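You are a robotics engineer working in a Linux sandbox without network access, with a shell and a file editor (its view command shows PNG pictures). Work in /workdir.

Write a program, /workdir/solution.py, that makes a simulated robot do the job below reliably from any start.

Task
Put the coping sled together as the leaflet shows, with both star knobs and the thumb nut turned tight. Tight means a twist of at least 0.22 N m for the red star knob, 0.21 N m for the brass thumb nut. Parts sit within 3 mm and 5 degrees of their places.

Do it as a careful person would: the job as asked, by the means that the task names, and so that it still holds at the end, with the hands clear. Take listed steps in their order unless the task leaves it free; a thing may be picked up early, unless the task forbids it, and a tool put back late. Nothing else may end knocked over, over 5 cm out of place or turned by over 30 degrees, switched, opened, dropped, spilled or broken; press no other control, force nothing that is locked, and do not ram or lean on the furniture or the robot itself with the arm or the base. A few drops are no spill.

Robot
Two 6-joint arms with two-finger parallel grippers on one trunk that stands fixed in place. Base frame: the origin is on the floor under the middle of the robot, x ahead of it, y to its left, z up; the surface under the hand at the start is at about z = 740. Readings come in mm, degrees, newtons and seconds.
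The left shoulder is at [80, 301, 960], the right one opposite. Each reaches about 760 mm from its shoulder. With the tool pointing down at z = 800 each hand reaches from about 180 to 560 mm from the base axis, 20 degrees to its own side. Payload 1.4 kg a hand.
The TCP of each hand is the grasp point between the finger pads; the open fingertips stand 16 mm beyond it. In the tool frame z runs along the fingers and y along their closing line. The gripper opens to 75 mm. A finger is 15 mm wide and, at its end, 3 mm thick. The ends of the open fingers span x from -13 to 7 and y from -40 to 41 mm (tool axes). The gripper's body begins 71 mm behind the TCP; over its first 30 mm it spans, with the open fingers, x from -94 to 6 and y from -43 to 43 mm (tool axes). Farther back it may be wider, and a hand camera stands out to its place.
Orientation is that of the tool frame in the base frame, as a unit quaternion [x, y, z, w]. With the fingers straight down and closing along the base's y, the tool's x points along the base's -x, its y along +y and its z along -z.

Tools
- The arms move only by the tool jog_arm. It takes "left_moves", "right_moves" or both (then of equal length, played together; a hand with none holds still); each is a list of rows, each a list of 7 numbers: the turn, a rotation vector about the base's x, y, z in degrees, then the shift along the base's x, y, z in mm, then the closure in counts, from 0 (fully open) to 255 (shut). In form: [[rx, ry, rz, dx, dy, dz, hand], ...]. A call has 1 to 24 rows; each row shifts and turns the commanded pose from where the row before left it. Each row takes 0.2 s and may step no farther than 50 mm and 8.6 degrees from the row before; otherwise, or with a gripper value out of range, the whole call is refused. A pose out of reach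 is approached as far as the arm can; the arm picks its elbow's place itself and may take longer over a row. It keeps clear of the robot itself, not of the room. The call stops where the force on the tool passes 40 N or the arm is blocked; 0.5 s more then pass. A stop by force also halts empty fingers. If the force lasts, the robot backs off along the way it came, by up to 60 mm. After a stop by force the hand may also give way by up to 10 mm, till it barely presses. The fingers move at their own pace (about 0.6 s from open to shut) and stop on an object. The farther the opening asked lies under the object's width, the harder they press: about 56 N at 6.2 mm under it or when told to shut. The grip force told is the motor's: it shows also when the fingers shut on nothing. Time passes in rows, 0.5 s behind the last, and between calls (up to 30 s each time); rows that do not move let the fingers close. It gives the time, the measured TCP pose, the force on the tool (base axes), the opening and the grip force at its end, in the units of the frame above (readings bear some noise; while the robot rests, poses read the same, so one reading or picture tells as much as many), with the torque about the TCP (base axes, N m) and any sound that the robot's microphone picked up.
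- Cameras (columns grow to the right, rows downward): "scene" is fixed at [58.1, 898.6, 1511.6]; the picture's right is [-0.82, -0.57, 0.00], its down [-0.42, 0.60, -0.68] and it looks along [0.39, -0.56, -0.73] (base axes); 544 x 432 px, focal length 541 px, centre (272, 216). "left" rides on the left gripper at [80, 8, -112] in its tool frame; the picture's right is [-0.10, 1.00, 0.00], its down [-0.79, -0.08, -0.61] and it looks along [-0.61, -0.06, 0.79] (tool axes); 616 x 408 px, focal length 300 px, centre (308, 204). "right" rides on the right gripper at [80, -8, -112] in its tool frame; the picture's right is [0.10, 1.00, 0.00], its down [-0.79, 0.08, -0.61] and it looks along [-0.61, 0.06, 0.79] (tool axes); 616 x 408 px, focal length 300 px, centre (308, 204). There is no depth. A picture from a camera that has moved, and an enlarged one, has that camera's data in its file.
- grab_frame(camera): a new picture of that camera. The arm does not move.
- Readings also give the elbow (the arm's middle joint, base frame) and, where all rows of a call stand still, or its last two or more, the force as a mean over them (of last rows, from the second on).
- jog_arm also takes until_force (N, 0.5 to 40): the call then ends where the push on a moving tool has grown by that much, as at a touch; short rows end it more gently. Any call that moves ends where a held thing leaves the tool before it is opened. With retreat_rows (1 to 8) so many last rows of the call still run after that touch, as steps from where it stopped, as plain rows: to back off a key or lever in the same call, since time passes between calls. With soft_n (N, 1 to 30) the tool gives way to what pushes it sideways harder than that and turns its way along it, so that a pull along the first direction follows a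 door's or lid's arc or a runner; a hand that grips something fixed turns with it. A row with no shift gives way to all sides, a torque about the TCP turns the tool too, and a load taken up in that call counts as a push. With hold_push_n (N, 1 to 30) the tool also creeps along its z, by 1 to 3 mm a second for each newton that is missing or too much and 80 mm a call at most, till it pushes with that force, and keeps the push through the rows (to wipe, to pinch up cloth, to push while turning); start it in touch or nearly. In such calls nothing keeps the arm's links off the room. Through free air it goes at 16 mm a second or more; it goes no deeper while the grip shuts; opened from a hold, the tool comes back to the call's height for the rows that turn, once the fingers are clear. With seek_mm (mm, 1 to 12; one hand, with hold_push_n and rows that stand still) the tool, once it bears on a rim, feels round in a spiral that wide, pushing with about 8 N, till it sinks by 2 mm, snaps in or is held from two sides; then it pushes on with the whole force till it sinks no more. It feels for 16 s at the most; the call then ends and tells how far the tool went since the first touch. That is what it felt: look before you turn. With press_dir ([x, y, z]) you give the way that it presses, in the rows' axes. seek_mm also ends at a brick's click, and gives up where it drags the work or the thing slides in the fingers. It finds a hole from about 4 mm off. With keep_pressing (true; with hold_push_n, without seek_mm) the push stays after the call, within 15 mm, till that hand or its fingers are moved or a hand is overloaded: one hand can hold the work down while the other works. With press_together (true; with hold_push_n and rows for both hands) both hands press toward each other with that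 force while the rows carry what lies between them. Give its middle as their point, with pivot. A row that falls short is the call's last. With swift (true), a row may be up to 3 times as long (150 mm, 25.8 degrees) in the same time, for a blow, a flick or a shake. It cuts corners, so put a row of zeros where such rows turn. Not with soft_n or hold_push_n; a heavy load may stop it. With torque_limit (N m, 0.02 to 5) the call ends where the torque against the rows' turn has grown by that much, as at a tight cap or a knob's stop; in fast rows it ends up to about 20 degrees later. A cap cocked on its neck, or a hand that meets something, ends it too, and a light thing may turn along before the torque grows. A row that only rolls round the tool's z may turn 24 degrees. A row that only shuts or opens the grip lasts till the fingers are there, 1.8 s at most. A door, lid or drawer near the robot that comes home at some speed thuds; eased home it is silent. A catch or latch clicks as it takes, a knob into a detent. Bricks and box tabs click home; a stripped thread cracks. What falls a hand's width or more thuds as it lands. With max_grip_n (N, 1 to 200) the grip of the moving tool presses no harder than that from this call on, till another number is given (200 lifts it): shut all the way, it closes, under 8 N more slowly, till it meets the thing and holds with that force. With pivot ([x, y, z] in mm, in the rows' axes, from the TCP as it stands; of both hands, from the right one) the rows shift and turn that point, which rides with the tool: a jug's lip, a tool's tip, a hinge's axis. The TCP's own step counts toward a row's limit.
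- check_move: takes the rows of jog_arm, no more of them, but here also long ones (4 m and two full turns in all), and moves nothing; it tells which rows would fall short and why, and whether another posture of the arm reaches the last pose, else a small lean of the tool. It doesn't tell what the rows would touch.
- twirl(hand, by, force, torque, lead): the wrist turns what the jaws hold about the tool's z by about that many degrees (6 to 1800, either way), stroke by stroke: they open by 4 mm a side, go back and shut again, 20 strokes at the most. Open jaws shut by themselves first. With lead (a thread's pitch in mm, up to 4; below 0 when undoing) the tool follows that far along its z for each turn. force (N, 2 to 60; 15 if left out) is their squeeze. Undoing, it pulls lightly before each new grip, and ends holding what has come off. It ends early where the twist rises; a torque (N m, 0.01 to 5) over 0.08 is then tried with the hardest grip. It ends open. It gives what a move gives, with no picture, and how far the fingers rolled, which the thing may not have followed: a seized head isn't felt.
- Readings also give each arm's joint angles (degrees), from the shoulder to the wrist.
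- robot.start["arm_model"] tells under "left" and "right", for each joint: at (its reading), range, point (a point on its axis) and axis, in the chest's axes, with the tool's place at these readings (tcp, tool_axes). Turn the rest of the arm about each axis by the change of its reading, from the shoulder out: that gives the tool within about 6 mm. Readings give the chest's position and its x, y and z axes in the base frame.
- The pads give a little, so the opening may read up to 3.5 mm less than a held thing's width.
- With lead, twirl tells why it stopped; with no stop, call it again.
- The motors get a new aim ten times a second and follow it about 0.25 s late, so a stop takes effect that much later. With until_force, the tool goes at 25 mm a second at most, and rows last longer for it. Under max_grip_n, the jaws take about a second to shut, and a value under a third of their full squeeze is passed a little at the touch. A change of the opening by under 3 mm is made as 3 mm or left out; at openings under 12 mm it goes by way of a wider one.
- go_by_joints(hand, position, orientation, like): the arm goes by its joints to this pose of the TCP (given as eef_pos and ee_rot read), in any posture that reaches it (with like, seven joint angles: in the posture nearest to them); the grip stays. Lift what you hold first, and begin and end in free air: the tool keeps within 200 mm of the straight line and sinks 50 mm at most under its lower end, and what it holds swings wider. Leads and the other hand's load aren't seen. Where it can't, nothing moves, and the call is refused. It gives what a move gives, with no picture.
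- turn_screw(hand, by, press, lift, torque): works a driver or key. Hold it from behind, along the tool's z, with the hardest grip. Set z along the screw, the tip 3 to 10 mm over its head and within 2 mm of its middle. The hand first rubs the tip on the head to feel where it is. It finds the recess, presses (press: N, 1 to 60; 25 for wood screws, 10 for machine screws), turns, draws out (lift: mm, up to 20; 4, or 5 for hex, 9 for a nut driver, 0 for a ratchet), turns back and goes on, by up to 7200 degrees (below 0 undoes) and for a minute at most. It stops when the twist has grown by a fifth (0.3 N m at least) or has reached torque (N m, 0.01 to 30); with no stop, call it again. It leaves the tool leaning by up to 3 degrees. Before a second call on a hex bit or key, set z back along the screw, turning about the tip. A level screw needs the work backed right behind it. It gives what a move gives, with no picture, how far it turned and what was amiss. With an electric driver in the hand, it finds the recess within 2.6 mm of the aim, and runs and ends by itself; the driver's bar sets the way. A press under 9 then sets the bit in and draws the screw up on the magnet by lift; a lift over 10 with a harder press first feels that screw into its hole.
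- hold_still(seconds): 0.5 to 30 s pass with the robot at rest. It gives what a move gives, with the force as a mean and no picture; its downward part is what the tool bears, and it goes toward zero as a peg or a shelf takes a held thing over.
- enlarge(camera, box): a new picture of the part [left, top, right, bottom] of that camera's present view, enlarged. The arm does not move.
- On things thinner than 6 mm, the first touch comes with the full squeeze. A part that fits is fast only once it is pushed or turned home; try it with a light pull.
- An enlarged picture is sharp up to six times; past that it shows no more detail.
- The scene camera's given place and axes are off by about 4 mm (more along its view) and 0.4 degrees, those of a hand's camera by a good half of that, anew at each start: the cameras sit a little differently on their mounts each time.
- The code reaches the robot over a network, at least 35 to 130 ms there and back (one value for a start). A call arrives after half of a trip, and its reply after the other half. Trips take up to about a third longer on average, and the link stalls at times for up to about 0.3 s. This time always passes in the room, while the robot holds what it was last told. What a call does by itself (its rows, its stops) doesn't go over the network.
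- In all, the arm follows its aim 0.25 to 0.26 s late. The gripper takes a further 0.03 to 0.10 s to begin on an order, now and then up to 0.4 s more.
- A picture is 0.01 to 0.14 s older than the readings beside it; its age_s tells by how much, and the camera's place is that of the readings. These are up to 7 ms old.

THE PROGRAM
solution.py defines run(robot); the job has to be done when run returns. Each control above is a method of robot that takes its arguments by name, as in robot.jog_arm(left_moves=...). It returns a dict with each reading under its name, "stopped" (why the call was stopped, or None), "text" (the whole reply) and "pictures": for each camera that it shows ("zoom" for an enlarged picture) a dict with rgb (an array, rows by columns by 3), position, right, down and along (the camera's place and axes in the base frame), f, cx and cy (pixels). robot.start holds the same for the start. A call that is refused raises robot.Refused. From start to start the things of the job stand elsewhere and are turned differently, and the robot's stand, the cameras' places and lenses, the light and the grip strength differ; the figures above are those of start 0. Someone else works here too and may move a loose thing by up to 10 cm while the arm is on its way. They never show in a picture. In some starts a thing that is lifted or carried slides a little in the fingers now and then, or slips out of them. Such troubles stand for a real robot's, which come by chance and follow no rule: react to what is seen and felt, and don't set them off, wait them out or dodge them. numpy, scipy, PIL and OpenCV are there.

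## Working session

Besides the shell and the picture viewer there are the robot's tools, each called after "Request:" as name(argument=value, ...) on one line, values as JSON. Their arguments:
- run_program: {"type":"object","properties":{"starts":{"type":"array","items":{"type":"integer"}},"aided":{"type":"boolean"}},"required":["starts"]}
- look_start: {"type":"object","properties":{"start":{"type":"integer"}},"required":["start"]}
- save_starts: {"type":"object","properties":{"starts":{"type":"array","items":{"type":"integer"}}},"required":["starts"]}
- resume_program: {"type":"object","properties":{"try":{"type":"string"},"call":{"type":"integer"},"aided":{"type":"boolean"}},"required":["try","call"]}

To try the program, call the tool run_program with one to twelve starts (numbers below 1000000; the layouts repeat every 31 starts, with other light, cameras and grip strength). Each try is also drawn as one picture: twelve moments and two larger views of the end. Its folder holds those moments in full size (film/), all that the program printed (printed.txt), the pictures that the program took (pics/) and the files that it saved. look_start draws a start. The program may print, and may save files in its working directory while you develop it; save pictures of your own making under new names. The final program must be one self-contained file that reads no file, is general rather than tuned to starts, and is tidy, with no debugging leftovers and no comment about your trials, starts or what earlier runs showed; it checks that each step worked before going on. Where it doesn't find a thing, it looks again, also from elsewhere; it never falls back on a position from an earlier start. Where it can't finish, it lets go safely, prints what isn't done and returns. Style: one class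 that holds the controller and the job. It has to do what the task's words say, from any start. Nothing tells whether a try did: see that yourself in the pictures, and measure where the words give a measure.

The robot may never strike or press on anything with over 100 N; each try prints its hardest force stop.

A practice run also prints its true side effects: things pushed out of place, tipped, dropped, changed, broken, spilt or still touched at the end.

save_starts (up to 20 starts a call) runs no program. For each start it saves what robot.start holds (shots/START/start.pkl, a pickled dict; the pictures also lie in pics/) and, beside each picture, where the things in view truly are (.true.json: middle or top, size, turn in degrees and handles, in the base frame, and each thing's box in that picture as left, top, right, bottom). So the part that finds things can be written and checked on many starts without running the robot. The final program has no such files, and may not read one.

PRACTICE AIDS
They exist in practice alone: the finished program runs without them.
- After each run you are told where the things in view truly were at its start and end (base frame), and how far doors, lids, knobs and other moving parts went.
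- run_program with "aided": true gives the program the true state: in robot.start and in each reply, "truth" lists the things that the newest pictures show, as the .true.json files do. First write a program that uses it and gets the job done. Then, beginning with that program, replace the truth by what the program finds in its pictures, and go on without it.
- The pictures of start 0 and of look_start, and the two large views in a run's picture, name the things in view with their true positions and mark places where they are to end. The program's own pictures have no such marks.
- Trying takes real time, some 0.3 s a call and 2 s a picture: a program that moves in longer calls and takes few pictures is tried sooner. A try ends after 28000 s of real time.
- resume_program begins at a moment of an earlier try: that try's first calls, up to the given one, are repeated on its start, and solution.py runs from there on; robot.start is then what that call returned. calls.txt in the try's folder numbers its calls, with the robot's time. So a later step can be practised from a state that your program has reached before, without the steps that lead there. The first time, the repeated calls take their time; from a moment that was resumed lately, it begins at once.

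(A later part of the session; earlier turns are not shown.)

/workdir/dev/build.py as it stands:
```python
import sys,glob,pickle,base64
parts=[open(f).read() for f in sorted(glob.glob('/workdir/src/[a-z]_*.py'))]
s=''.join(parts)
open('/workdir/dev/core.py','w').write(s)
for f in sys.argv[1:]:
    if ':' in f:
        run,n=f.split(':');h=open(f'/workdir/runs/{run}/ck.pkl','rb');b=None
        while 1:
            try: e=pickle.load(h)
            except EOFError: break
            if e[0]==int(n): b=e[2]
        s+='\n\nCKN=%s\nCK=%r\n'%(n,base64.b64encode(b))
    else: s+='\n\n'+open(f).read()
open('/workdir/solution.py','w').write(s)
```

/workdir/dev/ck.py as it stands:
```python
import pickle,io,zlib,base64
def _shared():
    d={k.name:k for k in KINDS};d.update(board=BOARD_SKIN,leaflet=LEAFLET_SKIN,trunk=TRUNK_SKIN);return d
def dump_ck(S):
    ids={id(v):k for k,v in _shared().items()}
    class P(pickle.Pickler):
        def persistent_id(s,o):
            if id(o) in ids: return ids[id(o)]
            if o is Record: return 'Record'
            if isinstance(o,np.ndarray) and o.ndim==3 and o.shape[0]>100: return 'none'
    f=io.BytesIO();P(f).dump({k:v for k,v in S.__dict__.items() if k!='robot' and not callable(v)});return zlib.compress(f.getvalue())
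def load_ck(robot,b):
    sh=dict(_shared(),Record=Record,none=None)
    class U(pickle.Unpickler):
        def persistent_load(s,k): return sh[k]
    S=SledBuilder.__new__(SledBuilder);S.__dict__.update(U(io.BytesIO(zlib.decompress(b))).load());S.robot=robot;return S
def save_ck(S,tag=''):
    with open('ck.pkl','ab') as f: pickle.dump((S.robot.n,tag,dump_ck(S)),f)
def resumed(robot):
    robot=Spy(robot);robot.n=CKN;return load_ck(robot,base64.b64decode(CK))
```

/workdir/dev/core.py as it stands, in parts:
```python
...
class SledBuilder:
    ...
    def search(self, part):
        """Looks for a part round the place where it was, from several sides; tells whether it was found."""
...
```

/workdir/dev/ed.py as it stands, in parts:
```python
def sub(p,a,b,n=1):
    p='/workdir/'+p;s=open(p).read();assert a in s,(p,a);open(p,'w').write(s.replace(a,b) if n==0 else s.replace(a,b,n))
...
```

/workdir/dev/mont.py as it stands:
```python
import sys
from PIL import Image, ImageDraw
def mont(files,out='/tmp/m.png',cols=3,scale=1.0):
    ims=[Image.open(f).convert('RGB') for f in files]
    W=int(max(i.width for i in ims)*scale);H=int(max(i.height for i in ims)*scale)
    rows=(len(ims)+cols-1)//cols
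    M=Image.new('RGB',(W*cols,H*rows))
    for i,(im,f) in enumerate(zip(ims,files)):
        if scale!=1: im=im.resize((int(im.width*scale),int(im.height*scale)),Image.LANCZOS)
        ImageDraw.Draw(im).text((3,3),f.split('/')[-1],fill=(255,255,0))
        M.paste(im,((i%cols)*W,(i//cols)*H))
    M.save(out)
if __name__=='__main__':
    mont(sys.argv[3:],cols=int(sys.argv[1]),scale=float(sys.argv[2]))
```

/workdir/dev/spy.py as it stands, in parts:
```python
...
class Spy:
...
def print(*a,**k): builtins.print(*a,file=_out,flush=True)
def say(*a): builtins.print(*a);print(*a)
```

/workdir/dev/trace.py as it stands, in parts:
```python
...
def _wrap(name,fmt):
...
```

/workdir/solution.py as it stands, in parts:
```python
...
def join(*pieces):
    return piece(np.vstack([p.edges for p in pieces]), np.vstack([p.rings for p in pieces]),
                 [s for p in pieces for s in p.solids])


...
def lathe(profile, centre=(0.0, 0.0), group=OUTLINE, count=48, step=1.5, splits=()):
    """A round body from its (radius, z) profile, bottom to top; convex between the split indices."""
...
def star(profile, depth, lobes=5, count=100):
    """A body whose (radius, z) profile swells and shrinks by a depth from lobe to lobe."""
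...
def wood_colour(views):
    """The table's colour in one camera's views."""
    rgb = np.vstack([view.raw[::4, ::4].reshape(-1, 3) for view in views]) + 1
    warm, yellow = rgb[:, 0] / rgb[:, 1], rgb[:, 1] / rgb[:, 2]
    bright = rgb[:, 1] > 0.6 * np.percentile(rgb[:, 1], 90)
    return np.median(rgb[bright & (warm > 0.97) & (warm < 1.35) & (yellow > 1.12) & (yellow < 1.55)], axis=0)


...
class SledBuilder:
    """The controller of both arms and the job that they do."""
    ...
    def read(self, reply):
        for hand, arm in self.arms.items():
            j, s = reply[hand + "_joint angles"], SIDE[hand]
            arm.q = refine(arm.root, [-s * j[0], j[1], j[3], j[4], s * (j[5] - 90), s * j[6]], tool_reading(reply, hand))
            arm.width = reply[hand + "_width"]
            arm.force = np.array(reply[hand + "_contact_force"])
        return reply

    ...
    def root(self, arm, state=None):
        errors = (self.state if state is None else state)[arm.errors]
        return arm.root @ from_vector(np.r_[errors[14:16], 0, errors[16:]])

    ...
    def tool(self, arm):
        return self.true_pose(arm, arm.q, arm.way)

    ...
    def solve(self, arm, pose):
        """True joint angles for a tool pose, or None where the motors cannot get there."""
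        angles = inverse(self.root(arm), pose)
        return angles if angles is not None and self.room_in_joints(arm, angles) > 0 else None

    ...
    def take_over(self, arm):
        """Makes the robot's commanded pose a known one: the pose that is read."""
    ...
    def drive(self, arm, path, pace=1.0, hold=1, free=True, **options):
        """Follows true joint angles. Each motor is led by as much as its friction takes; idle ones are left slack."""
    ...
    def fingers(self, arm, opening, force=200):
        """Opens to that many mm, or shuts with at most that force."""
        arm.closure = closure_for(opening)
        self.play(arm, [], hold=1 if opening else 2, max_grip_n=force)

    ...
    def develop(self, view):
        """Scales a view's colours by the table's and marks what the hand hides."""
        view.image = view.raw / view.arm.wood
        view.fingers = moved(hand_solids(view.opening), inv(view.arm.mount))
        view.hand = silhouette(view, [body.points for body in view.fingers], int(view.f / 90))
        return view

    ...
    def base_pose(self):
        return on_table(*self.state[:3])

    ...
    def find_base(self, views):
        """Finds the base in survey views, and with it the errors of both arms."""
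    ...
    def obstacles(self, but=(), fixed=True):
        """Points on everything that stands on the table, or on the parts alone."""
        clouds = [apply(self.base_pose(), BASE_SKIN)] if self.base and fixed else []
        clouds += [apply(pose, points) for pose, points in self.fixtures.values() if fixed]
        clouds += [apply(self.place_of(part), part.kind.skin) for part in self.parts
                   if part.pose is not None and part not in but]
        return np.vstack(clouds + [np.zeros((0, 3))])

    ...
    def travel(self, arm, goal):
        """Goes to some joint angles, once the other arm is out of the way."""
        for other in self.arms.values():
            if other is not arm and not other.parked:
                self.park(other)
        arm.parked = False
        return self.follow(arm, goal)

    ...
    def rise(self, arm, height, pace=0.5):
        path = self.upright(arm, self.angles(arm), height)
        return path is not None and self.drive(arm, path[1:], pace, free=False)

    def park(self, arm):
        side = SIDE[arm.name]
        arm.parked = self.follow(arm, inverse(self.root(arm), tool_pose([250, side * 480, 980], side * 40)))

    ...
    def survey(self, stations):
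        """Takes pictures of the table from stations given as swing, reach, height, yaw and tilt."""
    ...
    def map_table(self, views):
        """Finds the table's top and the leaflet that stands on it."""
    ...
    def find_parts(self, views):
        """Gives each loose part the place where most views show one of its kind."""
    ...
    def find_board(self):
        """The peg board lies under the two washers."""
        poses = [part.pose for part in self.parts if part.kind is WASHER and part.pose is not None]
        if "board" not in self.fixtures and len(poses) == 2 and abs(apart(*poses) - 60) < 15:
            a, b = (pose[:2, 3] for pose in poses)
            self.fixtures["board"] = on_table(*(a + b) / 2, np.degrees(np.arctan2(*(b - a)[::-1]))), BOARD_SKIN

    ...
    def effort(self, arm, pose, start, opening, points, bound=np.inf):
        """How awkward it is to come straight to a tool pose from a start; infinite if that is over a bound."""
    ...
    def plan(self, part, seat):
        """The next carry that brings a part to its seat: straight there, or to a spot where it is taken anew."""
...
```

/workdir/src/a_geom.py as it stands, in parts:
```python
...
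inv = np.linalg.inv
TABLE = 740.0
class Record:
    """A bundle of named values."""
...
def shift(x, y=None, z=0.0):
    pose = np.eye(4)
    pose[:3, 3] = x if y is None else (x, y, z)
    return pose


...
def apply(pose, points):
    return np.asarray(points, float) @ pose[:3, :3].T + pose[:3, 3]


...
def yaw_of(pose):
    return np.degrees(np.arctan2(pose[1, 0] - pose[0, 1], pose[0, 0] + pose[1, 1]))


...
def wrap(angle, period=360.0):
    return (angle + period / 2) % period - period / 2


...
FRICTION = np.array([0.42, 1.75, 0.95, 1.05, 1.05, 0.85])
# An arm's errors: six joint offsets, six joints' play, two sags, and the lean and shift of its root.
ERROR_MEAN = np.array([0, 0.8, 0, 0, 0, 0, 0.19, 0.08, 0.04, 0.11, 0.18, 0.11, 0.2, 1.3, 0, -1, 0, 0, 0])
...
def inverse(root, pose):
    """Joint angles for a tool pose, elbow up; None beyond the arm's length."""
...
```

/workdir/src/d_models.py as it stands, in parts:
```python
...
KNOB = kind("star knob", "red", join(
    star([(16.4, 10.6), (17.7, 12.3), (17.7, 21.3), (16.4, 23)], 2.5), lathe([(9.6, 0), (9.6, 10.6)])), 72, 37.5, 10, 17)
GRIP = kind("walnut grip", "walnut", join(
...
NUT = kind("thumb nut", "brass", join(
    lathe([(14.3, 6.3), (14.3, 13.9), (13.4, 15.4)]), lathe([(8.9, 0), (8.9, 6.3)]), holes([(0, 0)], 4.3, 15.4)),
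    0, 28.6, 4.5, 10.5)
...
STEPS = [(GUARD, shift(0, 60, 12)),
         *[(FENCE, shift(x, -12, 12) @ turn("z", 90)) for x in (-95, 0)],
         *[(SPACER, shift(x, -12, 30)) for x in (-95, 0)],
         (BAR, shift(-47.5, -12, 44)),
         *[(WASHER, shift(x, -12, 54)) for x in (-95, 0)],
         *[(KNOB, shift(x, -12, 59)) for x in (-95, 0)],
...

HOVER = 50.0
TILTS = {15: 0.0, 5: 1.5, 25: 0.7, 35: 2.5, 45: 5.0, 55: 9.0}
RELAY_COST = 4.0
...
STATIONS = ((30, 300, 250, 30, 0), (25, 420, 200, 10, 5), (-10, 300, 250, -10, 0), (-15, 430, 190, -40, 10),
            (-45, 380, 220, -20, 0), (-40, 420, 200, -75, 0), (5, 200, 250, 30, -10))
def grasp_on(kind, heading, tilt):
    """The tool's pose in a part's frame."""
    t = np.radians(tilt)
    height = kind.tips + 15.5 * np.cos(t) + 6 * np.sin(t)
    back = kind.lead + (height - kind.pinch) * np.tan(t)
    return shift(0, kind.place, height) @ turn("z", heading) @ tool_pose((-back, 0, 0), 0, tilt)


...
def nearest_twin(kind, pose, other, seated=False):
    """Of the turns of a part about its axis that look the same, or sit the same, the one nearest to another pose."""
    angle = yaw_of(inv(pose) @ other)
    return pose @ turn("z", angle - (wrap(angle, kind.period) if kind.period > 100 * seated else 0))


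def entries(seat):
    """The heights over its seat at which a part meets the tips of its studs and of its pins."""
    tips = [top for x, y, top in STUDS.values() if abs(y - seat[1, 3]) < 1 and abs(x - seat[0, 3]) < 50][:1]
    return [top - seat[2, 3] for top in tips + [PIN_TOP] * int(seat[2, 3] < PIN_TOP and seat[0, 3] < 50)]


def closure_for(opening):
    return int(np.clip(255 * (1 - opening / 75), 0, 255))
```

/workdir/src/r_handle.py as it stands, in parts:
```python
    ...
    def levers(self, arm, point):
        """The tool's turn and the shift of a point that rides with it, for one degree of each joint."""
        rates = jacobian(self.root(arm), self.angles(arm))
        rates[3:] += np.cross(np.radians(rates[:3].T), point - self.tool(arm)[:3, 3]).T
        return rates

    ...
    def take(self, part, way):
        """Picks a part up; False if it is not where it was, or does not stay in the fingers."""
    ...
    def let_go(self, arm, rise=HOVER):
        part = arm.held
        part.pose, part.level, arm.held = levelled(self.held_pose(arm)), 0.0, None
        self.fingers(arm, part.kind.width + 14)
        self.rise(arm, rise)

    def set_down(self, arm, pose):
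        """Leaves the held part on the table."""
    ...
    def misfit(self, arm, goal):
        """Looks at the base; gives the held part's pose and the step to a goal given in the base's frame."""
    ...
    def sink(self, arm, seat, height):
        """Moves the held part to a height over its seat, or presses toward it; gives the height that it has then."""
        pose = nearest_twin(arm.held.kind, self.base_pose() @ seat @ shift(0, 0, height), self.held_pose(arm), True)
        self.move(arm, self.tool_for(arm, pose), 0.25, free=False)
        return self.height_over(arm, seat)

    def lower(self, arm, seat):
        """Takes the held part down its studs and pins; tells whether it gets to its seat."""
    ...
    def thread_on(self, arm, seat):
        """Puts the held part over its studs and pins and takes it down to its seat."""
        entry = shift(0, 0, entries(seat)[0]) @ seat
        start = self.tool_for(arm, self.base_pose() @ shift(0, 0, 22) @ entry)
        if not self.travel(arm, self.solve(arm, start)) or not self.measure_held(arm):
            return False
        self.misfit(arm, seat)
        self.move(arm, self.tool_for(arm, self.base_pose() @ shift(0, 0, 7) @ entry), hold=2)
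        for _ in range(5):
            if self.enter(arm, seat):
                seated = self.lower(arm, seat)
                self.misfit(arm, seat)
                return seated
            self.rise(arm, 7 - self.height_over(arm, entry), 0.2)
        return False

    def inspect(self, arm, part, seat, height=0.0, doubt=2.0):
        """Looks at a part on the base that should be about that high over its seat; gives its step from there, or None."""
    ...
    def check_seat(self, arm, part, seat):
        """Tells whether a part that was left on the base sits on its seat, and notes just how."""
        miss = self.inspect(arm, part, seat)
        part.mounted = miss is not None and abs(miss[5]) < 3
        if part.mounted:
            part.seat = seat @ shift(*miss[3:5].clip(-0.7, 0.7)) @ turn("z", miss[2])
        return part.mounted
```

```bash
cd /workdir && cat > /tmp/e.py <<'E'
from ed import *
sub('src/d_models.py','star([(16.4, 10.6), (17.7, 12.3), (17.7, 21.3), (16.4, 23)], 2.5), lathe([(9.6, 0), (9.6, 10.6)])), 72, 37.5, 10, 17)',
 'star([(16.8, 10.1), (18.4, 12), (18.4, 21), (16.8, 23.1)], 2.5), lathe([(10.2, 0), (10.2, 10.1)])), 72, 37.5, 10, 17)')
sub('src/d_models.py','HOVER = 50.0\n','''THREADED, PITCH = (KNOB, NUT), 1.25
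TIGHT = 0.38  # N m, a good margin over what is asked
HOVER = 50.0
''')
sub('src/a_geom.py','# An arm','STIFFNESS = np.array([1.1, 0.7, 0.6, 0.14, 0.14, 0.14])  # N m for each degree that a joint trails\n# An arm')
sub('src/r_handle.py','''                seated = self.lower(arm, seat)
                self.misfit(arm, seat)
                return seated
''','''                return self.sink(arm, seat, 4) < 12 if arm.held.kind in THREADED else self.lower(arm, seat)
''')
sub('src/r_handle.py','"""Puts the held part over its studs and pins and takes it down to its seat."""','"""Puts the held part over its studs and pins and takes it down to its seat, or to the start of its thread."""')
E
dev/py /tmp/e.py; cat > src/s_screw.py <<'E'

    # ------------------------------------------------------------ screwing

    def hold_on(self, way, height, yaw):
        """The tool's pose on a threaded part at a height over its seat, with the hand at a yaw of the room."""
        return shift(apply(self.base_pose() @ way.seat, (0, 0, height))) @ grasp_on(way.kind, yaw, way.tilt)

    def plan_strokes(self, part, seat):
        """The arm, the tilt and the range of yaw that turn a part in the fewest strokes, or None."""
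        points, ways = self.obstacles([part]), []
        points = points[points[:, 2] > TABLE + seat[2, 3] + 1]
        for arm, tilt in product(self.arms.values(), TILTS):
            way = Record(arm=arm, tilt=tilt, kind=part.kind, seat=seat)
            free = [self.effort(arm, self.hold_on(way, -2, yaw), self.hold_on(way, 20, yaw), part.kind.width + 18,
                                points, 6) < np.inf for yaw in range(0, 360, 6)]
            for (run,) in ndimage.find_objects(ndimage.label(free * 2)[0]):
                sweep, middle = (run.stop - run.start - 1) * 6, (run.start + run.stop - 1) * 3
                if sweep >= 54:
                    ways.append(Record(**vars(way), cost=720 / (sweep - 18) + TILTS[tilt] + arm.parked,
                                       start=middle + sweep / 2, middle=middle, end=middle - sweep / 2))
        return min(ways, key=lambda way: way.cost, default=None)

    def hand_yaw(self, way):
        return way.middle + wrap(yaw_of(self.tool(way.arm) @ inv(self.hold_on(way, 0, way.middle))))

    def orbit(self, way, height, yaw, **options):
        """Takes the hand round a stud to a yaw, and to its hold on a part at a height."""
        arm, start = way.arm, self.hand_yaw(way)
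        level = self.tool(arm)[2, 3] - self.hold_on(way, 0, start)[2, 3]
        poses = [self.hold_on(way, level + (height - level) * min(4 * share, 1), start + (yaw - start) * share)
                 for share in np.linspace(0, 1, int(abs(yaw - start) / 8) + 2)[1:]]
        path = [inverse(self.root(arm), pose) for pose in poses]
        return all(q is not None for q in path) and self.drive(arm, path, hold=2, **options)

    def twist(self, way):
        """The torque about the stud, from how far the joints trail their commands beyond their friction."""
        arm = way.arm
        rates = self.levers(arm, apply(self.base_pose() @ way.seat, (0, 0, 10)))
        motion = np.linalg.solve(rates, (0, 0, -1, 0, 0, 0))
        return STIFFNESS @ ((arm.command - arm.q - arm.friction[:, 0]) * motion - arm.friction[:, 1] * np.abs(motion))

    def stroke(self, way, height, yaw, press):
        """Turns a gripped part on from a yaw, in ever smaller steps near its seat; tells whether it got tight."""
        twist, strained = 0.0, 0
        while yaw > way.end and twist < TIGHT and strained < 9:
            step = min(4 if twist > 0.18 else 20 if height < 1.5 else 72, yaw - way.end)
            yaw, height = yaw - step, height - step * PITCH / 360
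            if self.orbit(way, height - press, yaw, free=False, **({"torque_limit": 0.35} if step > 20 else {})):
                twist = self.twist(way)
            else:
                yaw, twist = min(self.hand_yaw(way), yaw + step - 1), 0.2
            strained = strained + 1 if twist > 0.28 else 0
        return twist >= TIGHT or strained >= 9

    def screw_down(self, part, seat):
        """Turns a part that sits on its thread, stroke by stroke; tells whether it got tight."""
        way, height, turned = self.plan_strokes(part, seat), 7.0, 0.0
        if way is None:
            return False
        arm, opening = way.arm, part.kind.width + 18
        arm.closure = closure_for(opening)
        if not self.travel(arm, self.solve(arm, self.hold_on(way, 20, way.middle))):
            return False
        while turned < 12 * 360:
            miss = self.inspect(arm, part, seat, height, 2 if turned else 4)
            if miss is None:
                return False
            height, lobe = miss[5], yaw_of(self.base_pose() @ seat) + miss[2] + 90
            start = way.start - (way.start - lobe) % 36 * (part.kind is KNOB)
            self.orbit(way, height, start)
            self.fingers(arm, 0)
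            tight = self.stroke(way, height, start, 1.5 if height < 6 else 3)
            self.fingers(arm, opening)
            if tight:
                self.rise(arm, 30)
                return True
            turned += start - way.end
        return False
E
cat > src/t_job.py <<'E'

    # ------------------------------------------------------------ the job

    def look_round(self):
        """Finds the base, the table and the parts."""
        views = self.survey(STATIONS)
        for arm in self.arms.values():
            arm.wood = wood_colour([view for view in views if view.arm is arm])
        views = [self.develop(view) for view in views]
        self.base = self.find_base(views)
        if self.base:
            self.map_table(views)
            self.find_parts(views)
            self.find_board()
        return self.base

    def choose(self, kind, seat):
        """The loose part of a kind that is easiest to bring to a seat, and the way to do it."""
        plans = [(part, self.plan(part, seat)) for part in self.parts
                 if part.kind is kind and part.pose is not None and not part.mounted]
        return min((plan for plan in plans if plan[1]), key=lambda plan: plan[1].cost, default=(None, None))

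    def mount(self, kind, seat):
        """One step of the leaflet; tells whether it is done."""
        for _ in range(6):
            part, way = self.choose(kind, seat)
            if part is None:
                return False
            arm = self.arms[way.hand]
            if not self.take(part, way):
                if arm.held:
                    return False
                continue
            if not way.seated:
                self.set_down(arm, way.target)
                continue
            place = nearest_twin(kind, seat, inv(self.base_pose()) @ way.target, seated=True)
            if not self.thread_on(arm, place):
                return False
            self.let_go(arm, 30 if kind in THREADED else entries(seat)[0] + 20)
            if kind in THREADED and not self.screw_down(part, place):
                return False
            arm = next(arm for arm in self.arms.values() if not arm.parked)
            return self.check_seat(arm, part, place)
        return False

    def build(self):
        for arm in self.arms.values():
            self.take_over(arm)
        if not self.look_round():
            return
        for kind, seat in STEPS:
            if not self.mount(kind, seat):
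                print("Not done:", kind.name)
                return
        for arm in self.arms.values():
            self.park(arm)
E
cat >> dev/trace.py <<'E'
_tw=[]
_wrap('twist',lambda S,r,*a:_tw.append('%.2f'%r))
def _st(S,r,way,h,y,p):
    m='%s h %.1f from %.0f to %.0f w %.1f: %s'%(r,h,y,S.hand_yaw(way),way.arm.width,' '.join(_tw));_tw.clear();return m
_wrap('stroke',_st)
_wrap('screw_down',lambda S,r,*a:r)
_wrap('take',lambda S,r,*a:r)
_wrap('thread_on',lambda S,r,*a:r)
_mount=SledBuilder.mount
def mount(S,kind,seat):
    save_ck(S,kind.name.split()[-1]);r=_mount(S,kind,seat);print('[%d %.0fs] mount %s %s'%(S.robot.n,S.robot.clock,kind.name,r));return r
SledBuilder.mount=mount
E
cat > dev/t21.py <<'E'
def run(robot):
    if 'CK' in globals():
        S=resumed(robot);S.read(S.robot.hold_still(seconds=.5))
        for arm in S.arms.values(): S.take_over(arm)
        for kind,seat in STEPS[sum(p.mounted for p in S.parts):]:
            if not S.mount(kind,seat): say('not done',kind.name);return
    else:
        S=SledBuilder(Spy(robot));S.build()
    say('mounted',sum(p.mounted for p in S.parts))
E
python3 dev/build.py dev/spy.py dev/ck.py dev/trace.py dev/t21.py && python3 -c "exec(open('solution.py').read().replace('open(\'log.txt\'','open(\'/tmp/log.txt\''))" && echo ok
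```

```text
ok
```

Request:
run_program(starts=[15,7,5,1])

```text
start 15: the program ran to its end; ended at 279 s after 292 calls; force stops 0; side effects: none; picture: runs/037_start15/film.png
truly, at the start (base frame, mm): green sled base middle [456.0, 262.0, 787.0], turned -81.0 degrees; cherry fence block middle [302.0, 207.0, 749.0], turned 24.0 degrees; black spacer middle [334.0, -30.0, 747.0], turned 47.0 degrees; thick steel washer middle [535.0, 62.0, 759.0], turned -86.0 degrees; cherry fence block middle [350.0, 485.0, 749.0], turned 111.0 degrees; black spacer middle [462.0, 95.0, 747.0], turned -161.0 degrees; thick steel washer middle [539.0, 2.0, 759.0], turned -86.0 degrees; blue clamp bar middle [373.0, 625.0, 745.0], turned 72.0 degrees; walnut grip middle [272.0, 109.0, 775.0], turned -17.0 degrees; orange chip guard middle [537.0, 514.0, 761.0], turned -9.0 degrees; red star knob middle [463.0, 31.0, 752.0], turned -53.0 degrees; red star knob middle [689.0, -65.0, 752.0], turned -67.0 degrees; brass thumb nut middle [461.0, -60.0, 748.0], turned 143.0 degrees; leaflet middle [683.0, 224.0, 873.0], turned -89.0 degrees; peg board middle [537.0, 32.0, 751.0], turned -86.0 degrees
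truly, at the end (base frame, mm): green sled base middle [456.0, 262.0, 787.0], turned -81.0 degrees; cherry fence block middle [444.0, 260.0, 761.0], turned 99.0 degrees; thick steel washer middle [429.0, 354.0, 796.0], turned -26.0 degrees; cherry fence block middle [429.0, 354.0, 761.0], turned 99.0 degrees; thick steel washer middle [539.0, 2.0, 759.0], turned -86.0 degrees; blue clamp bar middle [436.0, 307.0, 789.0], turned -81.0 degrees; walnut grip middle [272.0, 109.0, 775.0], turned -17.0 degrees; orange chip guard middle [516.0, 272.0, 773.0], turned -81.0 degrees; red star knob middle [463.0, 31.0, 752.0], turned -53.0 degrees; red star knob middle [689.0, -65.0, 752.0], turned -67.0 degrees; brass thumb nut middle [461.0, -60.0, 748.0], turned 143.0 degrees; leaflet middle [683.0, 224.0, 873.0], turned -89.0 degrees; red rosette middle [215.0, -710.0, 753.0], turned 180.0 degrees; notched maple strip middle [145.0, -730.0, 749.0], turned -90.0 degrees; peg board middle [537.0, 32.0, 751.0], turned -86.0 degrees; notched maple strip middle [100.0, -730.0, 749.0], turned -90.0 degrees
mounted 6

start 7: the program ran to its end; ended at 1296 s after 906 calls; force stops 0; side effects: none; picture: runs/037_start7/film.png
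truly, at the start (base frame, mm): green sled base middle [457.0, 202.0, 787.0], turned -93.0 degrees; cherry fence block middle [315.0, 394.0, 749.0], turned 84.0 degrees; black spacer middle [299.0, 244.0, 747.0], turned 174.0 degrees; thick steel washer middle [474.0, -5.0, 759.0], turned -107.0 degrees; cherry fence block middle [454.0, 531.0, 749.0], turned 165.0 degrees; black spacer middle [307.0, -12.0, 747.0], turned -17.0 degrees; thick steel washer middle [456.0, -62.0, 759.0], turned -107.0 degrees; blue clamp bar middle [334.0, 571.0, 745.0], turned -142.0 degrees; walnut grip middle [307.0, 120.0, 775.0], turned 116.0 degrees; orange chip guard middle [482.0, 400.0, 761.0], turned 170.0 degrees; red star knob middle [621.0, -160.0, 752.0], turned -45.0 degrees; red star knob middle [583.0, -65.0, 752.0], turned -53.0 degrees; brass thumb nut middle [412.0, -178.0, 748.0], turned 166.0 degrees; peg board middle [465.0, -33.0, 751.0], turned -107.0 degrees; red rosette middle [215.0, -710.0, 753.0], turned 180.0 degrees; leaflet middle [688.0, 200.0, 873.0], turned -88.0 degrees
truly, at the end (base frame, mm): green sled base middle [460.0, 195.0, 787.0], turned -98.0 degrees; cherry fence block middle [448.0, 197.0, 761.0], turned 82.0 degrees; black spacer middle [449.0, 196.0, 777.0], turned -122.0 degrees; thick steel washer middle [461.0, 290.0, 796.0], turned -86.0 degrees; cherry fence block middle [462.0, 291.0, 761.0], turned 82.0 degrees; black spacer middle [462.0, 290.0, 777.0], turned 31.0 degrees; thick steel washer middle [448.0, 197.0, 796.0], turned -132.0 degrees; blue clamp bar middle [455.0, 243.0, 789.0], turned 82.0 degrees; walnut grip middle [430.0, 120.0, 787.0], turned -173.0 degrees; orange chip guard middle [521.0, 186.0, 773.0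], turned -98.0 degrees; red star knob middle [461.0, 291.0, 811.0], turned 4.0 degrees; red star knob middle [449.0, 196.0, 811.0], turned -74.0 degrees; brass thumb nut middle [430.0, 120.0, 830.0], turned 114.0 degrees; red rosette middle [215.0, -710.0, 753.0], turned 180.0 degrees; notched maple strip middle [145.0, -730.0, 749.0], turned -90.0 degrees; notched maple strip middle [100.0, -730.0, 749.0], turned -90.0 degrees
mounted 12

start 5: the program ran to its end; ended at 733 s after 646 calls; force stops 0; side effects: none; picture: runs/037_start5/film.png
truly, at the start (base frame, mm): green sled base middle [386.0, 147.0, 787.0], turned -172.0 degrees; cherry fence block middle [455.0, 338.0, 749.0], turned 37.0 degrees; black spacer middle [447.0, -207.0, 747.0], turned -23.0 degrees; thick steel washer middle [282.0, -3.0, 759.0], turned -89.0 degrees; cherry fence block middle [291.0, 276.0, 749.0], turned -97.0 degrees; black spacer middle [368.0, -74.0, 747.0], turned -124.0 degrees; thick steel washer middle [282.0, -63.0, 759.0], turned -89.0 degrees; blue clamp bar middle [393.0, 487.0, 745.0], turned -60.0 degrees; walnut grip middle [250.0, -276.0, 775.0], turned -80.0 degrees; orange chip guard middle [268.0, 454.0, 761.0], turned -95.0 degrees; red star knob middle [420.0, -64.0, 752.0], turned -91.0 degrees; red star knob middle [436.0, -362.0, 752.0], turned -172.0 degrees; brass thumb nut middle [519.0, -230.0, 748.0], turned 179.0 degrees; peg board middle [282.0, -33.0, 751.0], turned -89.0 degrees; leaflet middle [644.0, 84.0, 873.0], turned -90.0 degrees
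truly, at the end (base frame, mm): green sled base middle [392.0, 193.0, 787.0], turned 162.0 degrees; cherry fence block middle [486.0, 176.0, 761.0], turned -18.0 degrees; thick steel washer middle [395.0, 205.0, 796.0], turned -93.0 degrees; cherry fence block middle [396.0, 204.0, 761.0], turned 162.0 degrees; thick steel washer middle [486.0, 176.0, 796.0], turned -48.0 degrees; blue clamp bar middle [440.0, 191.0, 789.0], turned 162.0 degrees; walnut grip middle [250.0, -276.0, 775.0], turned -80.0 degrees; orange chip guard middle [373.0, 135.0, 773.0], turned 162.0 degrees; red star knob middle [486.0, 175.0, 811.0], turned -152.0 degrees; red star knob middle [436.0, -362.0, 752.0], turned -172.0 degrees; brass thumb nut middle [519.0, -230.0, 748.0], turned 179.0 degrees; leaflet middle [644.0, 84.0, 873.0], turned -90.0 degrees; peg board middle [283.0, -33.0, 751.0], turned -90.0 degrees
truly, parts that move: third cupboard door turns from 0 (shut) to 105 (open) degrees: 0 at the start, 0 to 0 on the way, 0 at the end
mounted 8

start 1: the program ran to its end; ended at 323 s after 312 calls; force stops 0; side effects: none; picture: runs/037_start1/film.png
truly, at the start (base frame, mm): green sled base middle [431.0, 152.0, 787.0], turned -33.0 degrees; cherry fence block middle [297.0, 389.0, 749.0], turned -10.0 degrees; black spacer middle [407.0, -238.0, 747.0], turned 31.0 degrees; thick steel washer middle [370.0, -51.0, 759.0], turned -93.0 degrees; cherry fence block middle [393.0, 434.0, 749.0], turned 74.0 degrees; black spacer middle [537.0, -14.0, 747.0], turned -97.0 degrees; thick steel washer middle [367.0, -111.0, 759.0], turned -93.0 degrees; blue clamp bar middle [396.0, 547.0, 745.0], turned -45.0 degrees; walnut grip middle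 [297.0, -210.0, 775.0], turned 72.0 degrees; orange chip guard middle [500.0, 433.0, 761.0], turned 102.0 degrees; red star knob middle [615.0, -147.0, 752.0], turned 31.0 degrees; red star knob middle [304.0, -106.0, 752.0], turned 74.0 degrees; brass thumb nut middle [521.0, -94.0, 748.0], turned -39.0 degrees; peg board middle [368.0, -81.0, 751.0], turned -93.0 degrees; leaflet middle [694.0, 184.0, 873.0], turned -90.0 degrees
truly, at the end (base frame, mm): green sled base middle [432.0, 153.0, 787.0], turned -34.0 degrees; cherry fence block middle [426.0, 144.0, 761.0], turned -34.0 degrees; thick steel washer middle [346.0, 196.0, 796.0], turned 44.0 degrees; cherry fence block middle [347.0, 196.0, 761.0], turned 146.0 degrees; thick steel washer middle [425.0, 144.0, 796.0], turned -95.0 degrees; blue clamp bar middle [387.0, 170.0, 789.0], turned -34.0 degrees; walnut grip middle [297.0, -210.0, 775.0], turned 72.0 degrees; orange chip guard middle [467.0, 204.0, 773.0], turned -34.0 degrees; red star knob middle [304.0, -106.0, 752.0], turned 74.0 degrees; peg board middle [367.0, -75.0, 751.0], turned -92.0 degrees; leaflet middle [694.0, 184.0, 873.0], turned -90.0 degrees; red rosette middle [215.0, -760.0, 753.0], turned -180.0 degrees; notched maple strip middle [145.0, -780.0, 749.0], turned -90.0 degrees; notched maple strip middle [100.0, -780.0, 749.0], turned -90.0 degrees; notched maple strip middle [55.0, -780.0, 749.0], turned -89.0 degrees
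mounted 7
```

```bash
cd /workdir; cat > dev/sm.py <<'E'
import sys,re,glob
V=len(sys.argv)>2
for d in sorted(glob.glob('/workdir/runs/%s*'%sys.argv[1])):
    print('==',d.split('/')[-1],end='');k=0;last='';L=open(d+'/log.txt').read().split('\n');ns=0;stops=0;tw=''
    def vec(r): return [float(x) for x in re.search(r'\[(.*?)\]',r)[1].split()]
    for l in L:
        m=re.match(r'\[(\d+) (\d+)s\] (\w+) ?(.*)',l)
        if not m:
            if 'torque grew' in l: stops+=1
            elif l and not re.match(r'True \[|.* done ',l): print(' {%s}'%l.strip()[:90],end='')
            continue
        n,t,w,r=m.groups();sh=re.search(r'sh ([\d.]+)/([\d.]+)',r)
        if w=='plan': continue
        if w=='choose': print('\n%s %ss %s'%(n,t,r),end=' |')
        elif w=='misfit':
            k+=1;last=r.split('|')[0]
            if sh and float(sh[1])<.7: print(' B%s:%s'%(n,sh[1]),end='')
        elif w in('measure_loose','measure_held'):
            dd=vec(r[r.index(' d ['):])
            if float(sh[1])<.8 or float(sh[2])<.7 or 'False' in r or (w=='measure_held' and max(map(abs,dd[3:]))>2): print(' %s%s:%s/%s%s'%(w[8].upper(),n,sh[1],sh[2],'F'*('False' in r)),dd[3:],end='')
        elif w=='aim': print(' a%d'%k,end='');k=0
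        elif w=='enter': print(' in%s'%vec(last)[3:] if r=='True' and V else ' in' if r=='True' else ' OUT%s%s'%(n,vec(last)[3:] if '[' in last else ''),end='');k=0
        elif w=='wiggle': print(' ~',end='')
        elif w=='lower': print(' low',r.replace('True ',''),end='')
        elif w=='inspect':
            ins=r
            if r.startswith('None'): print(' I%s:%s'%(n,r),end='')
        elif w=='stroke':
            ns+=1;tw=r
            if ns==1: print(' h0',r.split()[2],end='')
        elif w=='screw_down': print(' screw',r,ns,'strokes',stops,'stops',tw[tw.find('h '):tw.find('from')],tw[-30:],end='');ns=stops=0
        elif w=='check_seat': print(' seat',r[0],*(vec(ins)[3:] if ins[0]=='[' else ''),end='');k=0
        elif w in('take','thread_on','mount'):
            if 'False' in r: print(' %s%s:F'%(w,n),end='')
        elif w=='plan_strokes': print(' '+re.sub(r"np\.\w+|[()',]|\.0",'',r),end='')
        else: print(' <%s %s %s>'%(n,w,r[:100]),end='')
    print()
E
cat >> dev/trace.py <<'E'
_wrap('choose',lambda S,r,k,s:'%s %s'%(k.name.split()[-1],r[1] and '%s t%d c%.1f%s'%(r[1].hand[0],r[1].tilt,r[1].cost,'' if r[1].seated else ' relay')))
E
sed -i "s/        if w=='plan': continue/        if w=='plan':\n            if OLD: print('\\\\n%s %ss %s'%(n,t,re.sub(r\"np\\\\.\\\\w+|array|[()',]\",'',r)[:34]),end=' |')\n            continue/; s/^    def vec/    OLD=not any('] choose' in l for l in L)\n    def vec/" dev/sm.py; python3 dev/sm.py 037 v
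```

```text
== 037_start1
36 44s chip guard left 15 0 2.6 True [465 | take39:F
39 60s chip guard left 15 0 2.4 True [465 | a3 in[0.2, -0.1, 6.9] low 1.4 seat T -0.2 -0.1 2.0
71 85s fence block left 15 180 2.7 True [ |
71 85s fence block left 15 0 3.5 True [34 | H79:1.00/1.00 [-0.3, -2.4, 0.0] a4 in[-0.2, -0.3, 9.7] low -0.1 seat T 0.2 -0.1 0.1
110 119s fence block left 15 0 3.5 True [42 | a4 in[-0.7, 0.5, 5.0] low -0.3 seat T 0.2 0.4 0.5
149 152s spacer left 25 330 5.1 True [346.9 |
149 152s spacer right 25 75 5.1 True [346.9 | a3 in[-0.8, -0.7, 3.1] ~ low 1.6 seat T 0.5 -0.0 0.4
185 194s spacer left 25 330 4.9 True [425.8 | a3 in[0.5, 0.2, 6.7] low 0.7 seat T 0.0 0.2 0.1
217 232s clamp bar left 15 180 2.4 True [38 | a3 in[-0.2, -0.5, 7.4] ~ low 0.3 seat T 0.0 -0.3 0.9
254 267s washer left 15 285 2.7 True [346.2 |
254 267s washer left 15 300 3.0 True [346.2 | a3 in[0.6, -0.3, 7.2] low 2.3 seat T 1.0 0.5 0.2
283 296s washer left 15 330 2.8 True [425.9 | a3 in[0.9, -0.5, 7.3] low 1.1 I312:None sh 0.21/0.47 n 10 d [ -0.3   0.2 -24.4   0.1   0.6  -0.2] seat F mount312:F {Not done: washer} {mounted 7}
== 037_start15
36 42s chip guard left 15 0 2.5 True [516 | a5 in[-0.0, -0.4, 9.4] low 1.1 seat T -0.7 -0.2 1.2
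75 80s fence block left 15 180 3.8 True [ |
75 80s fence block left 15 0 2.7 True [43 | a4 in[0.0, 0.0, 6.7] ~ low 0.1 seat T -0.3 0.1 0.2
117 118s fence block left 15 180 3.8 True [ | H125:0.97/1.00 [0.4, 4.0, -0.0] a4 in[-1.7, 0.2, 5.0] low -0.4 seat T -0.4 0.3 0.5
156 152s spacer left 15 255 2.6 True [429.9 |
156 152s spacer left 15 15 3.0 True [429.92 | a3 in[-0.8, -0.4, 6.3] low 0.4 seat T -0.5 0.0 0.8
189 189s spacer left 15 15 3.0 True [444.84 | a3 in[0.7, 0.1, 7.7] low 0.3 seat T 0.1 0.3 1.1
220 217s clamp bar left 15 0 2.3 True [437. | H228:1.00/0.97 [0.7, -2.2, 0.1] a5 in[-0.1, 0.1, 6.5] low -0.2 seat T -0.4 -0.8 1.1
260 250s washer left 25 300 4.4 True [429.6 |
260 250s washer left 15 0 3.5 True [429.61  | a4 in[-0.2, 0.2, 6.5] low 4.0 I292:None sh 0.50/0.60 n 24 d [  0.1   0.1 -24.8  -0.3   0.6   0.1] seat F mount292:F {Not done: washer} {mounted 6}
== 037_start5
36 42s chip guard left 15 180 2.7 True [3 | H52:0.96/1.00 [2.1, 0.1, -3.9] a4 ~ OUT70[-7.2, 4.2, -3.3] a5 in[-3.1, -0.4, 4.4] low -1.3 seat T -0.2 -0.5 0.8
94 92s fence block left 15 180 2.7 True [ |
94 92s fence block left 5 180 9.9 True [4 | a3 in[0.4, 0.4, 5.3] ~ low 0.1 seat T 0.6 -0.3 0.1
133 131s fence block left 5 0 10.8 True [38 | a4 in[-0.5, 0.7, 4.8] low 1.5 seat T 0.2 0.3 0.0
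172 164s spacer left 15 0 3.0 True [476.7   |
172 164s spacer left 35 315 9.1 True [476.7 | a11 in[0.1, 0.2, 5.1] low -0.5 seat T 0.1 -0.1 0.9
228 205s spacer right 25 315 5.2 True [382. | a5 ~ OUT262[-0.2, -1.0, 1.8] a2 ~ OUT275[-6.0, -8.7, 1.3] a10 ~ OUT312[-4.3, -5.4, -2.9] a4 in[0.7, 0.9, 5.3] low 0.6 seat T -0.1 -0.1 0.3
336 286s clamp bar left 15 180 2.5 True [43 | take339:F
339 295s clamp bar left 15 0 2.6 True [430. | a6 in[-0.5, 0.1, 5.9] ~ low -0.7 seat T 0.1 -0.1 0.1
386 338s washer left 15 285 2.4 True [477.0 |
386 338s washer left 15 270 2.3 True [477.0 | a5 in[-0.5, 0.3, 4.9] low 1.3 seat T 0.6 0.1 0.3
422 369s washer left 15 240 3.1 True [383.1 | H430:0.97/0.89 [2.4, -0.7, -0.1] a3 in[0.4, -0.2, 5.7] low 2.0 seat T -0.3 0.1 1.2
451 394s star knob left 15 306 2.3 True [47 |
451 394s star knob right 15 342 8.2 False [ | a4 in[-0.1, 0.6, 6.1] left 15 444 234 3.8 h0 7.0 screw True 13 strokes 9 stops h 0.0  54 w 36.4: 0.15 0.35 0.17 0.41 I646:None sh 0.12/0.14 n 12 d [ 0.  -0.1 10.3  0.3  0.1  2.4] seat F mount646:F {Not done: star knob} {mounted 8}
== 037_start7
36 43s chip guard left 15 180 4.3 True [5 | a4 in[-0.2, -0.2, 4.9] low 0.3 seat T -0.2 -0.3 0.5
72 82s fence block left 15 0 2.6 True [44 |
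72 82s fence block left 15 180 6.2 True [ | a4 in[-1.0, -0.1, 6.2] low -1.0 seat T -0.2 0.2 -0.0
111 115s fence block left 15 180 6.3 True [ | a4 in[0.0, -0.3, 5.3] low -1.2 seat T 0.3 -0.4 0.2
150 147s spacer left 15 300 2.7 True [449.4 |
150 147s spacer left 15 270 3.4 True [449.4 | a4 in[-0.5, -0.0, 5.8] low -0.3 seat T -0.3 -0.3 1.3
185 179s spacer left 15 270 3.4 True [444.9 | a3 in[-0.4, 0.3, 4.4] low 0.2 seat T -0.3 -0.1 1.0
217 211s clamp bar left 15 0 2.5 True [447. | a6 in[-0.8, -0.2, 6.2] low -0.5 seat T 0.1 -0.6 0.4
259 245s washer left 25 285 4.0 True [449.2 |
259 245s washer left 15 330 3.1 True [449.2 | a6 in[-0.3, -0.2, 7.0] low 0.6 seat T -0.3 -0.2 -0.4
297 276s washer left 25 315 3.7 True [444.7 | a3 in[-0.2, -0.4, 7.0] low 1.2 seat T -0.0 0.0 0.1
326 302s star knob right 25 306 10.2 False  |
326 302s star knob right 25 378 9.7 False [ |
344 331s star knob right 25 378 10.3 False  |
344 331s star knob left 15 270 2.2 True [44 | a3 in[-0.7, 0.2, 5.1] left 15 468 252 3.6 h0 7.2 screw True 12 strokes 1 stops h -0.4   0.10 0.07 0.05 0.07 0.16 0.39 seat T -0.1 0.1 -0.7
508 638s star knob right 35 342 9.6 True [4 | H517:0.99/0.99 [-2.5, -6.9, 0.4] a13 in[-0.3, -0.1, 5.5] left 15 456 240 4.6 h0 7.6 screw True 12 strokes 0 stops h 0.5   0.20 0.21 0.24 0.28 0.32 0.39 seat T 0.2 -0.1 0.2
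697 959s walnut grip left 15 270 2.7 True [ | a5 in[-0.1, 0.6, 4.9] low -0.1 seat T 0.1 -0.4 0.5
739 1000s thumb nut right 25 90 4.1 True [43 | H748:0.98/0.96 [2.3, -0.1, -0.7] a4 ~ OUT770[-5.9, -9.4, 3.8] a7 ~ in[0.9, 1.6, 4.7] left 15 444 234 4.8 h0 8.5 screw True 11 strokes 0 stops h 1.8   to 367 w 27.4: 0.33 0.26 0.39 seat T -0.2 0.6 -0.1 {mounted 12}
```

```bash
cd /workdir && grep -A60 'plan_strokes' runs/037_start5/log.txt | cut -c1-200 | grep -v '^ *#'; echo; grep -A40 'plan_strokes' runs/037_start7/log.txt | tail -26| cut -c1-160;  python3 dev/mont.py 2 0.8 runs/037_start1/f0312_washer.jpg runs/037_start15/f0292_washer.jpg runs/037_start5/f0646_knob.jpg runs/037_start5/f0646_base.jpg
```

```text
[481 422s] plan_strokes ('left', 15, 444.0, 234.0, 3.8)
[484 425s] inspect [-0.3 -0.2  1.7 -0.2 -0.4  7. ] sh 0.95/0.94 n 90 d [-0.3 -0.2 25.6 -0.1 -0.3  0.1]
[492 443s] stroke False h 7.0 from 412 to 234 w 36.4: -0.24 0.04 -0.00 0.07
[495 444s] inspect [ 0.2 -0.3 39.8 -0.1 -0.3  6.8] sh 0.95/0.91 n 87 d [ 0.3  0.  -8.2  0.1 -0.3 -0.2]
[504 467s] stroke False h 6.8 from 415 to 235 w 36.4: -0.36 0.04 0.06 0.11
[507 468s] inspect [-0.  -0.   4.3  0.  -0.2  6. ] sh 0.16/0.15 n 14 d [-0.1  0.2  2.6  0.6 -0.2 -0.5]
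[516 491s] stroke False h 6.0 from 415 to 234 w 36.4: -0.34 0.09 0.02 -0.07
[519 492s] inspect [  0.3   0.  -32.1   0.2  -0.4   5.5] sh 0.97/0.96 n 88 d [ 0.3  0.1 -8.1  0.3 -0.3 -0.5]
[525 514s] stroke False h 5.5 from 415 to 234 w 36.4: 0.07 0.09 -0.05
[528 515s] inspect [ 0.1 -0.   3.8  0.1 -0.3  4.8] sh 0.23/0.24 n 20 d [ 0.1  0.1  6.9  0.5 -0.3 -0.7]
[537 538s] stroke False h 4.8 from 415 to 234 w 36.4: -0.39 0.05 -0.10 0.00
[540 538s] inspect [ 0.2 -0.3 39.6  0.  -0.6  4.3] sh 0.97/0.95 n 88 d [ 0.4 -0.1 -8.4  0.4 -0.5 -0.4]
[549 561s] stroke False h 4.3 from 414 to 235 w 36.4: -0.29 0.06 0.06 0.03
[552 562s] inspect [ 0.2  0.   4.4  0.2 -0.6  3.7] sh 0.16/0.18 n 14 d [ 0.  -0.1  4.3  0.4 -0.2 -0.2]
[561 583s] stroke False h 3.7 from 415 to 235 w 36.4: -0.27 0.04 0.03 -0.00
[564 584s] inspect [ 0.4 -0.3 39.6 -0.  -0.7  3.1] sh 0.98/0.98 n 89 d [ 0.4  0.1 -8.4  0.4 -0.6 -0.5]
[573 606s] stroke False h 3.1 from 414 to 234 w 36.4: -0.31 0.00 0.06 -0.01
[576 607s] inspect [ 0.3 -0.1  4.1  0.2 -0.6  2.6] sh 0.17/0.12 n 15 d [ 0.2  0.1  1.9  0.7 -0.6 -0.5]
[585 630s] stroke False h 2.6 from 415 to 235 w 36.4: -0.39 0.06 0.07 0.07
[588 630s] inspect [ 0.3 -0.1 39.6 -0.  -0.6  1.9] sh 0.99/0.98 n 89 d [ 0.4  0.  -8.4  0.4 -0.4 -0.5]
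[600 656s] stroke False h 1.9 from 414 to 234 w 36.4: -0.34 0.07 0.03 0.05 0.01 0.06 0.08
[603 657s] inspect [ 0.2  0.1  4.4  0.  -0.6  1.3] sh 0.15/0.12 n 13 d [ 0.2  0.   3.5  0.5 -0.4 -0.4]
[616 685s] stroke False h 1.3 from 415 to 235 w 36.4: 0.00 0.02 0.05 0.06 0.06 -0.05 0.10 0.05 0.02 -0.28
[619 686s] inspect [ 0.4  0.1 40.6 -0.1 -0.7  0.5] sh 0.96/0.96 n 76 d [ 0.2  0.3 -7.4  0.3 -0.6 -0.6]
[632 714s] stroke False h 0.5 from 415 to 235 w 36.4: 0.09 0.09 0.04 0.08 0.08 0.05 0.18 0.08 0.06 0.11
[635 715s] inspect [-0.   0.1  5.   0.1 -0.6  0. ] sh 0.13/0.08 n 12 d [ 0.1  0.   0.7 -0.   0.2  1.3]
[642 731s] stroke True h 0.0 from 416 to 354 w 36.4: 0.15 0.35 0.17 0.41
[644 733s] screw_down True
[646 733s] inspect None sh 0.12/0.14 n 12 d [ 0.  -0.1 10.3  0.3  0.1  2.4]
[646 733s] check_seat False sh 0.12/0.14 n 12 d [ 0.  -0.1 10.3  0.3  0.1  2.4]
[646 733s] mount star knob False
Not done: star knob
mounted 8

[810 1080s] stroke False h 8.5 from 444 to 235 w 27.7: 0.02 0.01 -0.03
[813 1081s] inspect [ 0.2  0.2 -1.3  0.4  0.3  8.5] sh 0.89/0.95 n 64 d [ 0.2  0.2 -1.3  0.4  0.3  0. ]
[819 1101s] stroke False h 8.5 from 444 to 234 w 27.7: -0.01 -0.07 -0.04
[822 1102s] inspect [ 0.2  0.1 -0.8  0.4  0.4  7.8] sh 0.92/0.97 n 67 d [ 0.2  0.1 -0.8  0.4  0.4 -0.7]
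[828 1122s] stroke False h 7.8 from 444 to 234 w 27.7: -0.01 -0.01 -0.05
[831 1123s] inspect [ 0.2  0.1 -2.7  0.2  0.4  7. ] sh 0.90/0.96 n 66 d [ 0.2  0.1 -2.7  0.2  0.4 -0.8]
[837 1143s] stroke False h 7.0 from 444 to 234 w 27.7: 0.01 -0.08 -0.07
[840 1144s] inspect [0.2 0.  0.8 0.1 0.5 6.3] sh 0.88/0.91 n 65 d [ 0.2  0.   0.8  0.1  0.5 -0.7]
[846 1164s] stroke False h 6.3 from 444 to 234 w 27.7: -0.04 -0.02 -0.02
[849 1165s] inspect [ 0.1 -0.   8.7  0.2  0.4  5.5] sh 0.88/0.96 n 64 d [ 0.1 -0.   8.7  0.2  0.4 -0.8]
[855 1185s] stroke False h 5.5 from 444 to 234 w 27.7: -0.03 -0.08 -0.12
[858 1186s] inspect [ 0.  -0.   8.5  0.   0.5  4.8] sh 0.85/0.89 n 62 d [ 0.  -0.   8.5  0.   0.5 -0.7]
[864 1207s] stroke False h 4.8 from 444 to 234 w 27.7: -0.01 -0.04 -0.12
[867 1208s] inspect [ 0.  -0.1 -4.6  0.1  0.5  4.1] sh 0.88/0.92 n 64 d [ 0.  -0.1 -4.6  0.1  0.5 -0.7]
[873 1228s] stroke False h 4.1 from 444 to 234 w 27.7: -0.05 -0.01 -0.17
[876 1229s] inspect [-0.1  0.1  1.2 -0.   0.3  3.2] sh 0.90/0.92 n 66 d [-0.1  0.1  1.2 -0.   0.3 -0.9]
[882 1249s] stroke False h 3.2 from 444 to 234 w 27.4: -0.03 -0.09 -0.07
[885 1250s] inspect [-0.3 -0.1 -8.4 -0.1  0.1  2.4] sh 0.85/0.82 n 62 d [-0.3 -0.1 -8.4 -0.1  0.1 -0.8]
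[891 1270s] stroke False h 2.4 from 444 to 234 w 27.4: -0.06 -0.12 -0.13
[894 1271s] inspect [ -0.2  -0.1 -10.4   0.1   0.4   1.8] sh 0.85/0.90 n 61 d [ -0.2  -0.1 -10.4   0.1   0.4  -0.6]
[900 1289s] stroke True h 1.8 from 444 to 367 w 27.4: 0.33 0.26 0.39
[902 1291s] screw_down True
[904 1291s] inspect [ 0.2 -0.4  1.1 -0.2  0.6 -0.1] sh 0.88/0.94 n 53 d [ 0.2 -0.4  1.1 -0.2  0.6 -0.1]
[904 1291s] check_seat True sh 0.88/0.94 n 53 d [ 0.2 -0.4  1.1 -0.2  0.6 -0.1]
[904 1291s] mount thumb nut True
mounted 12
```

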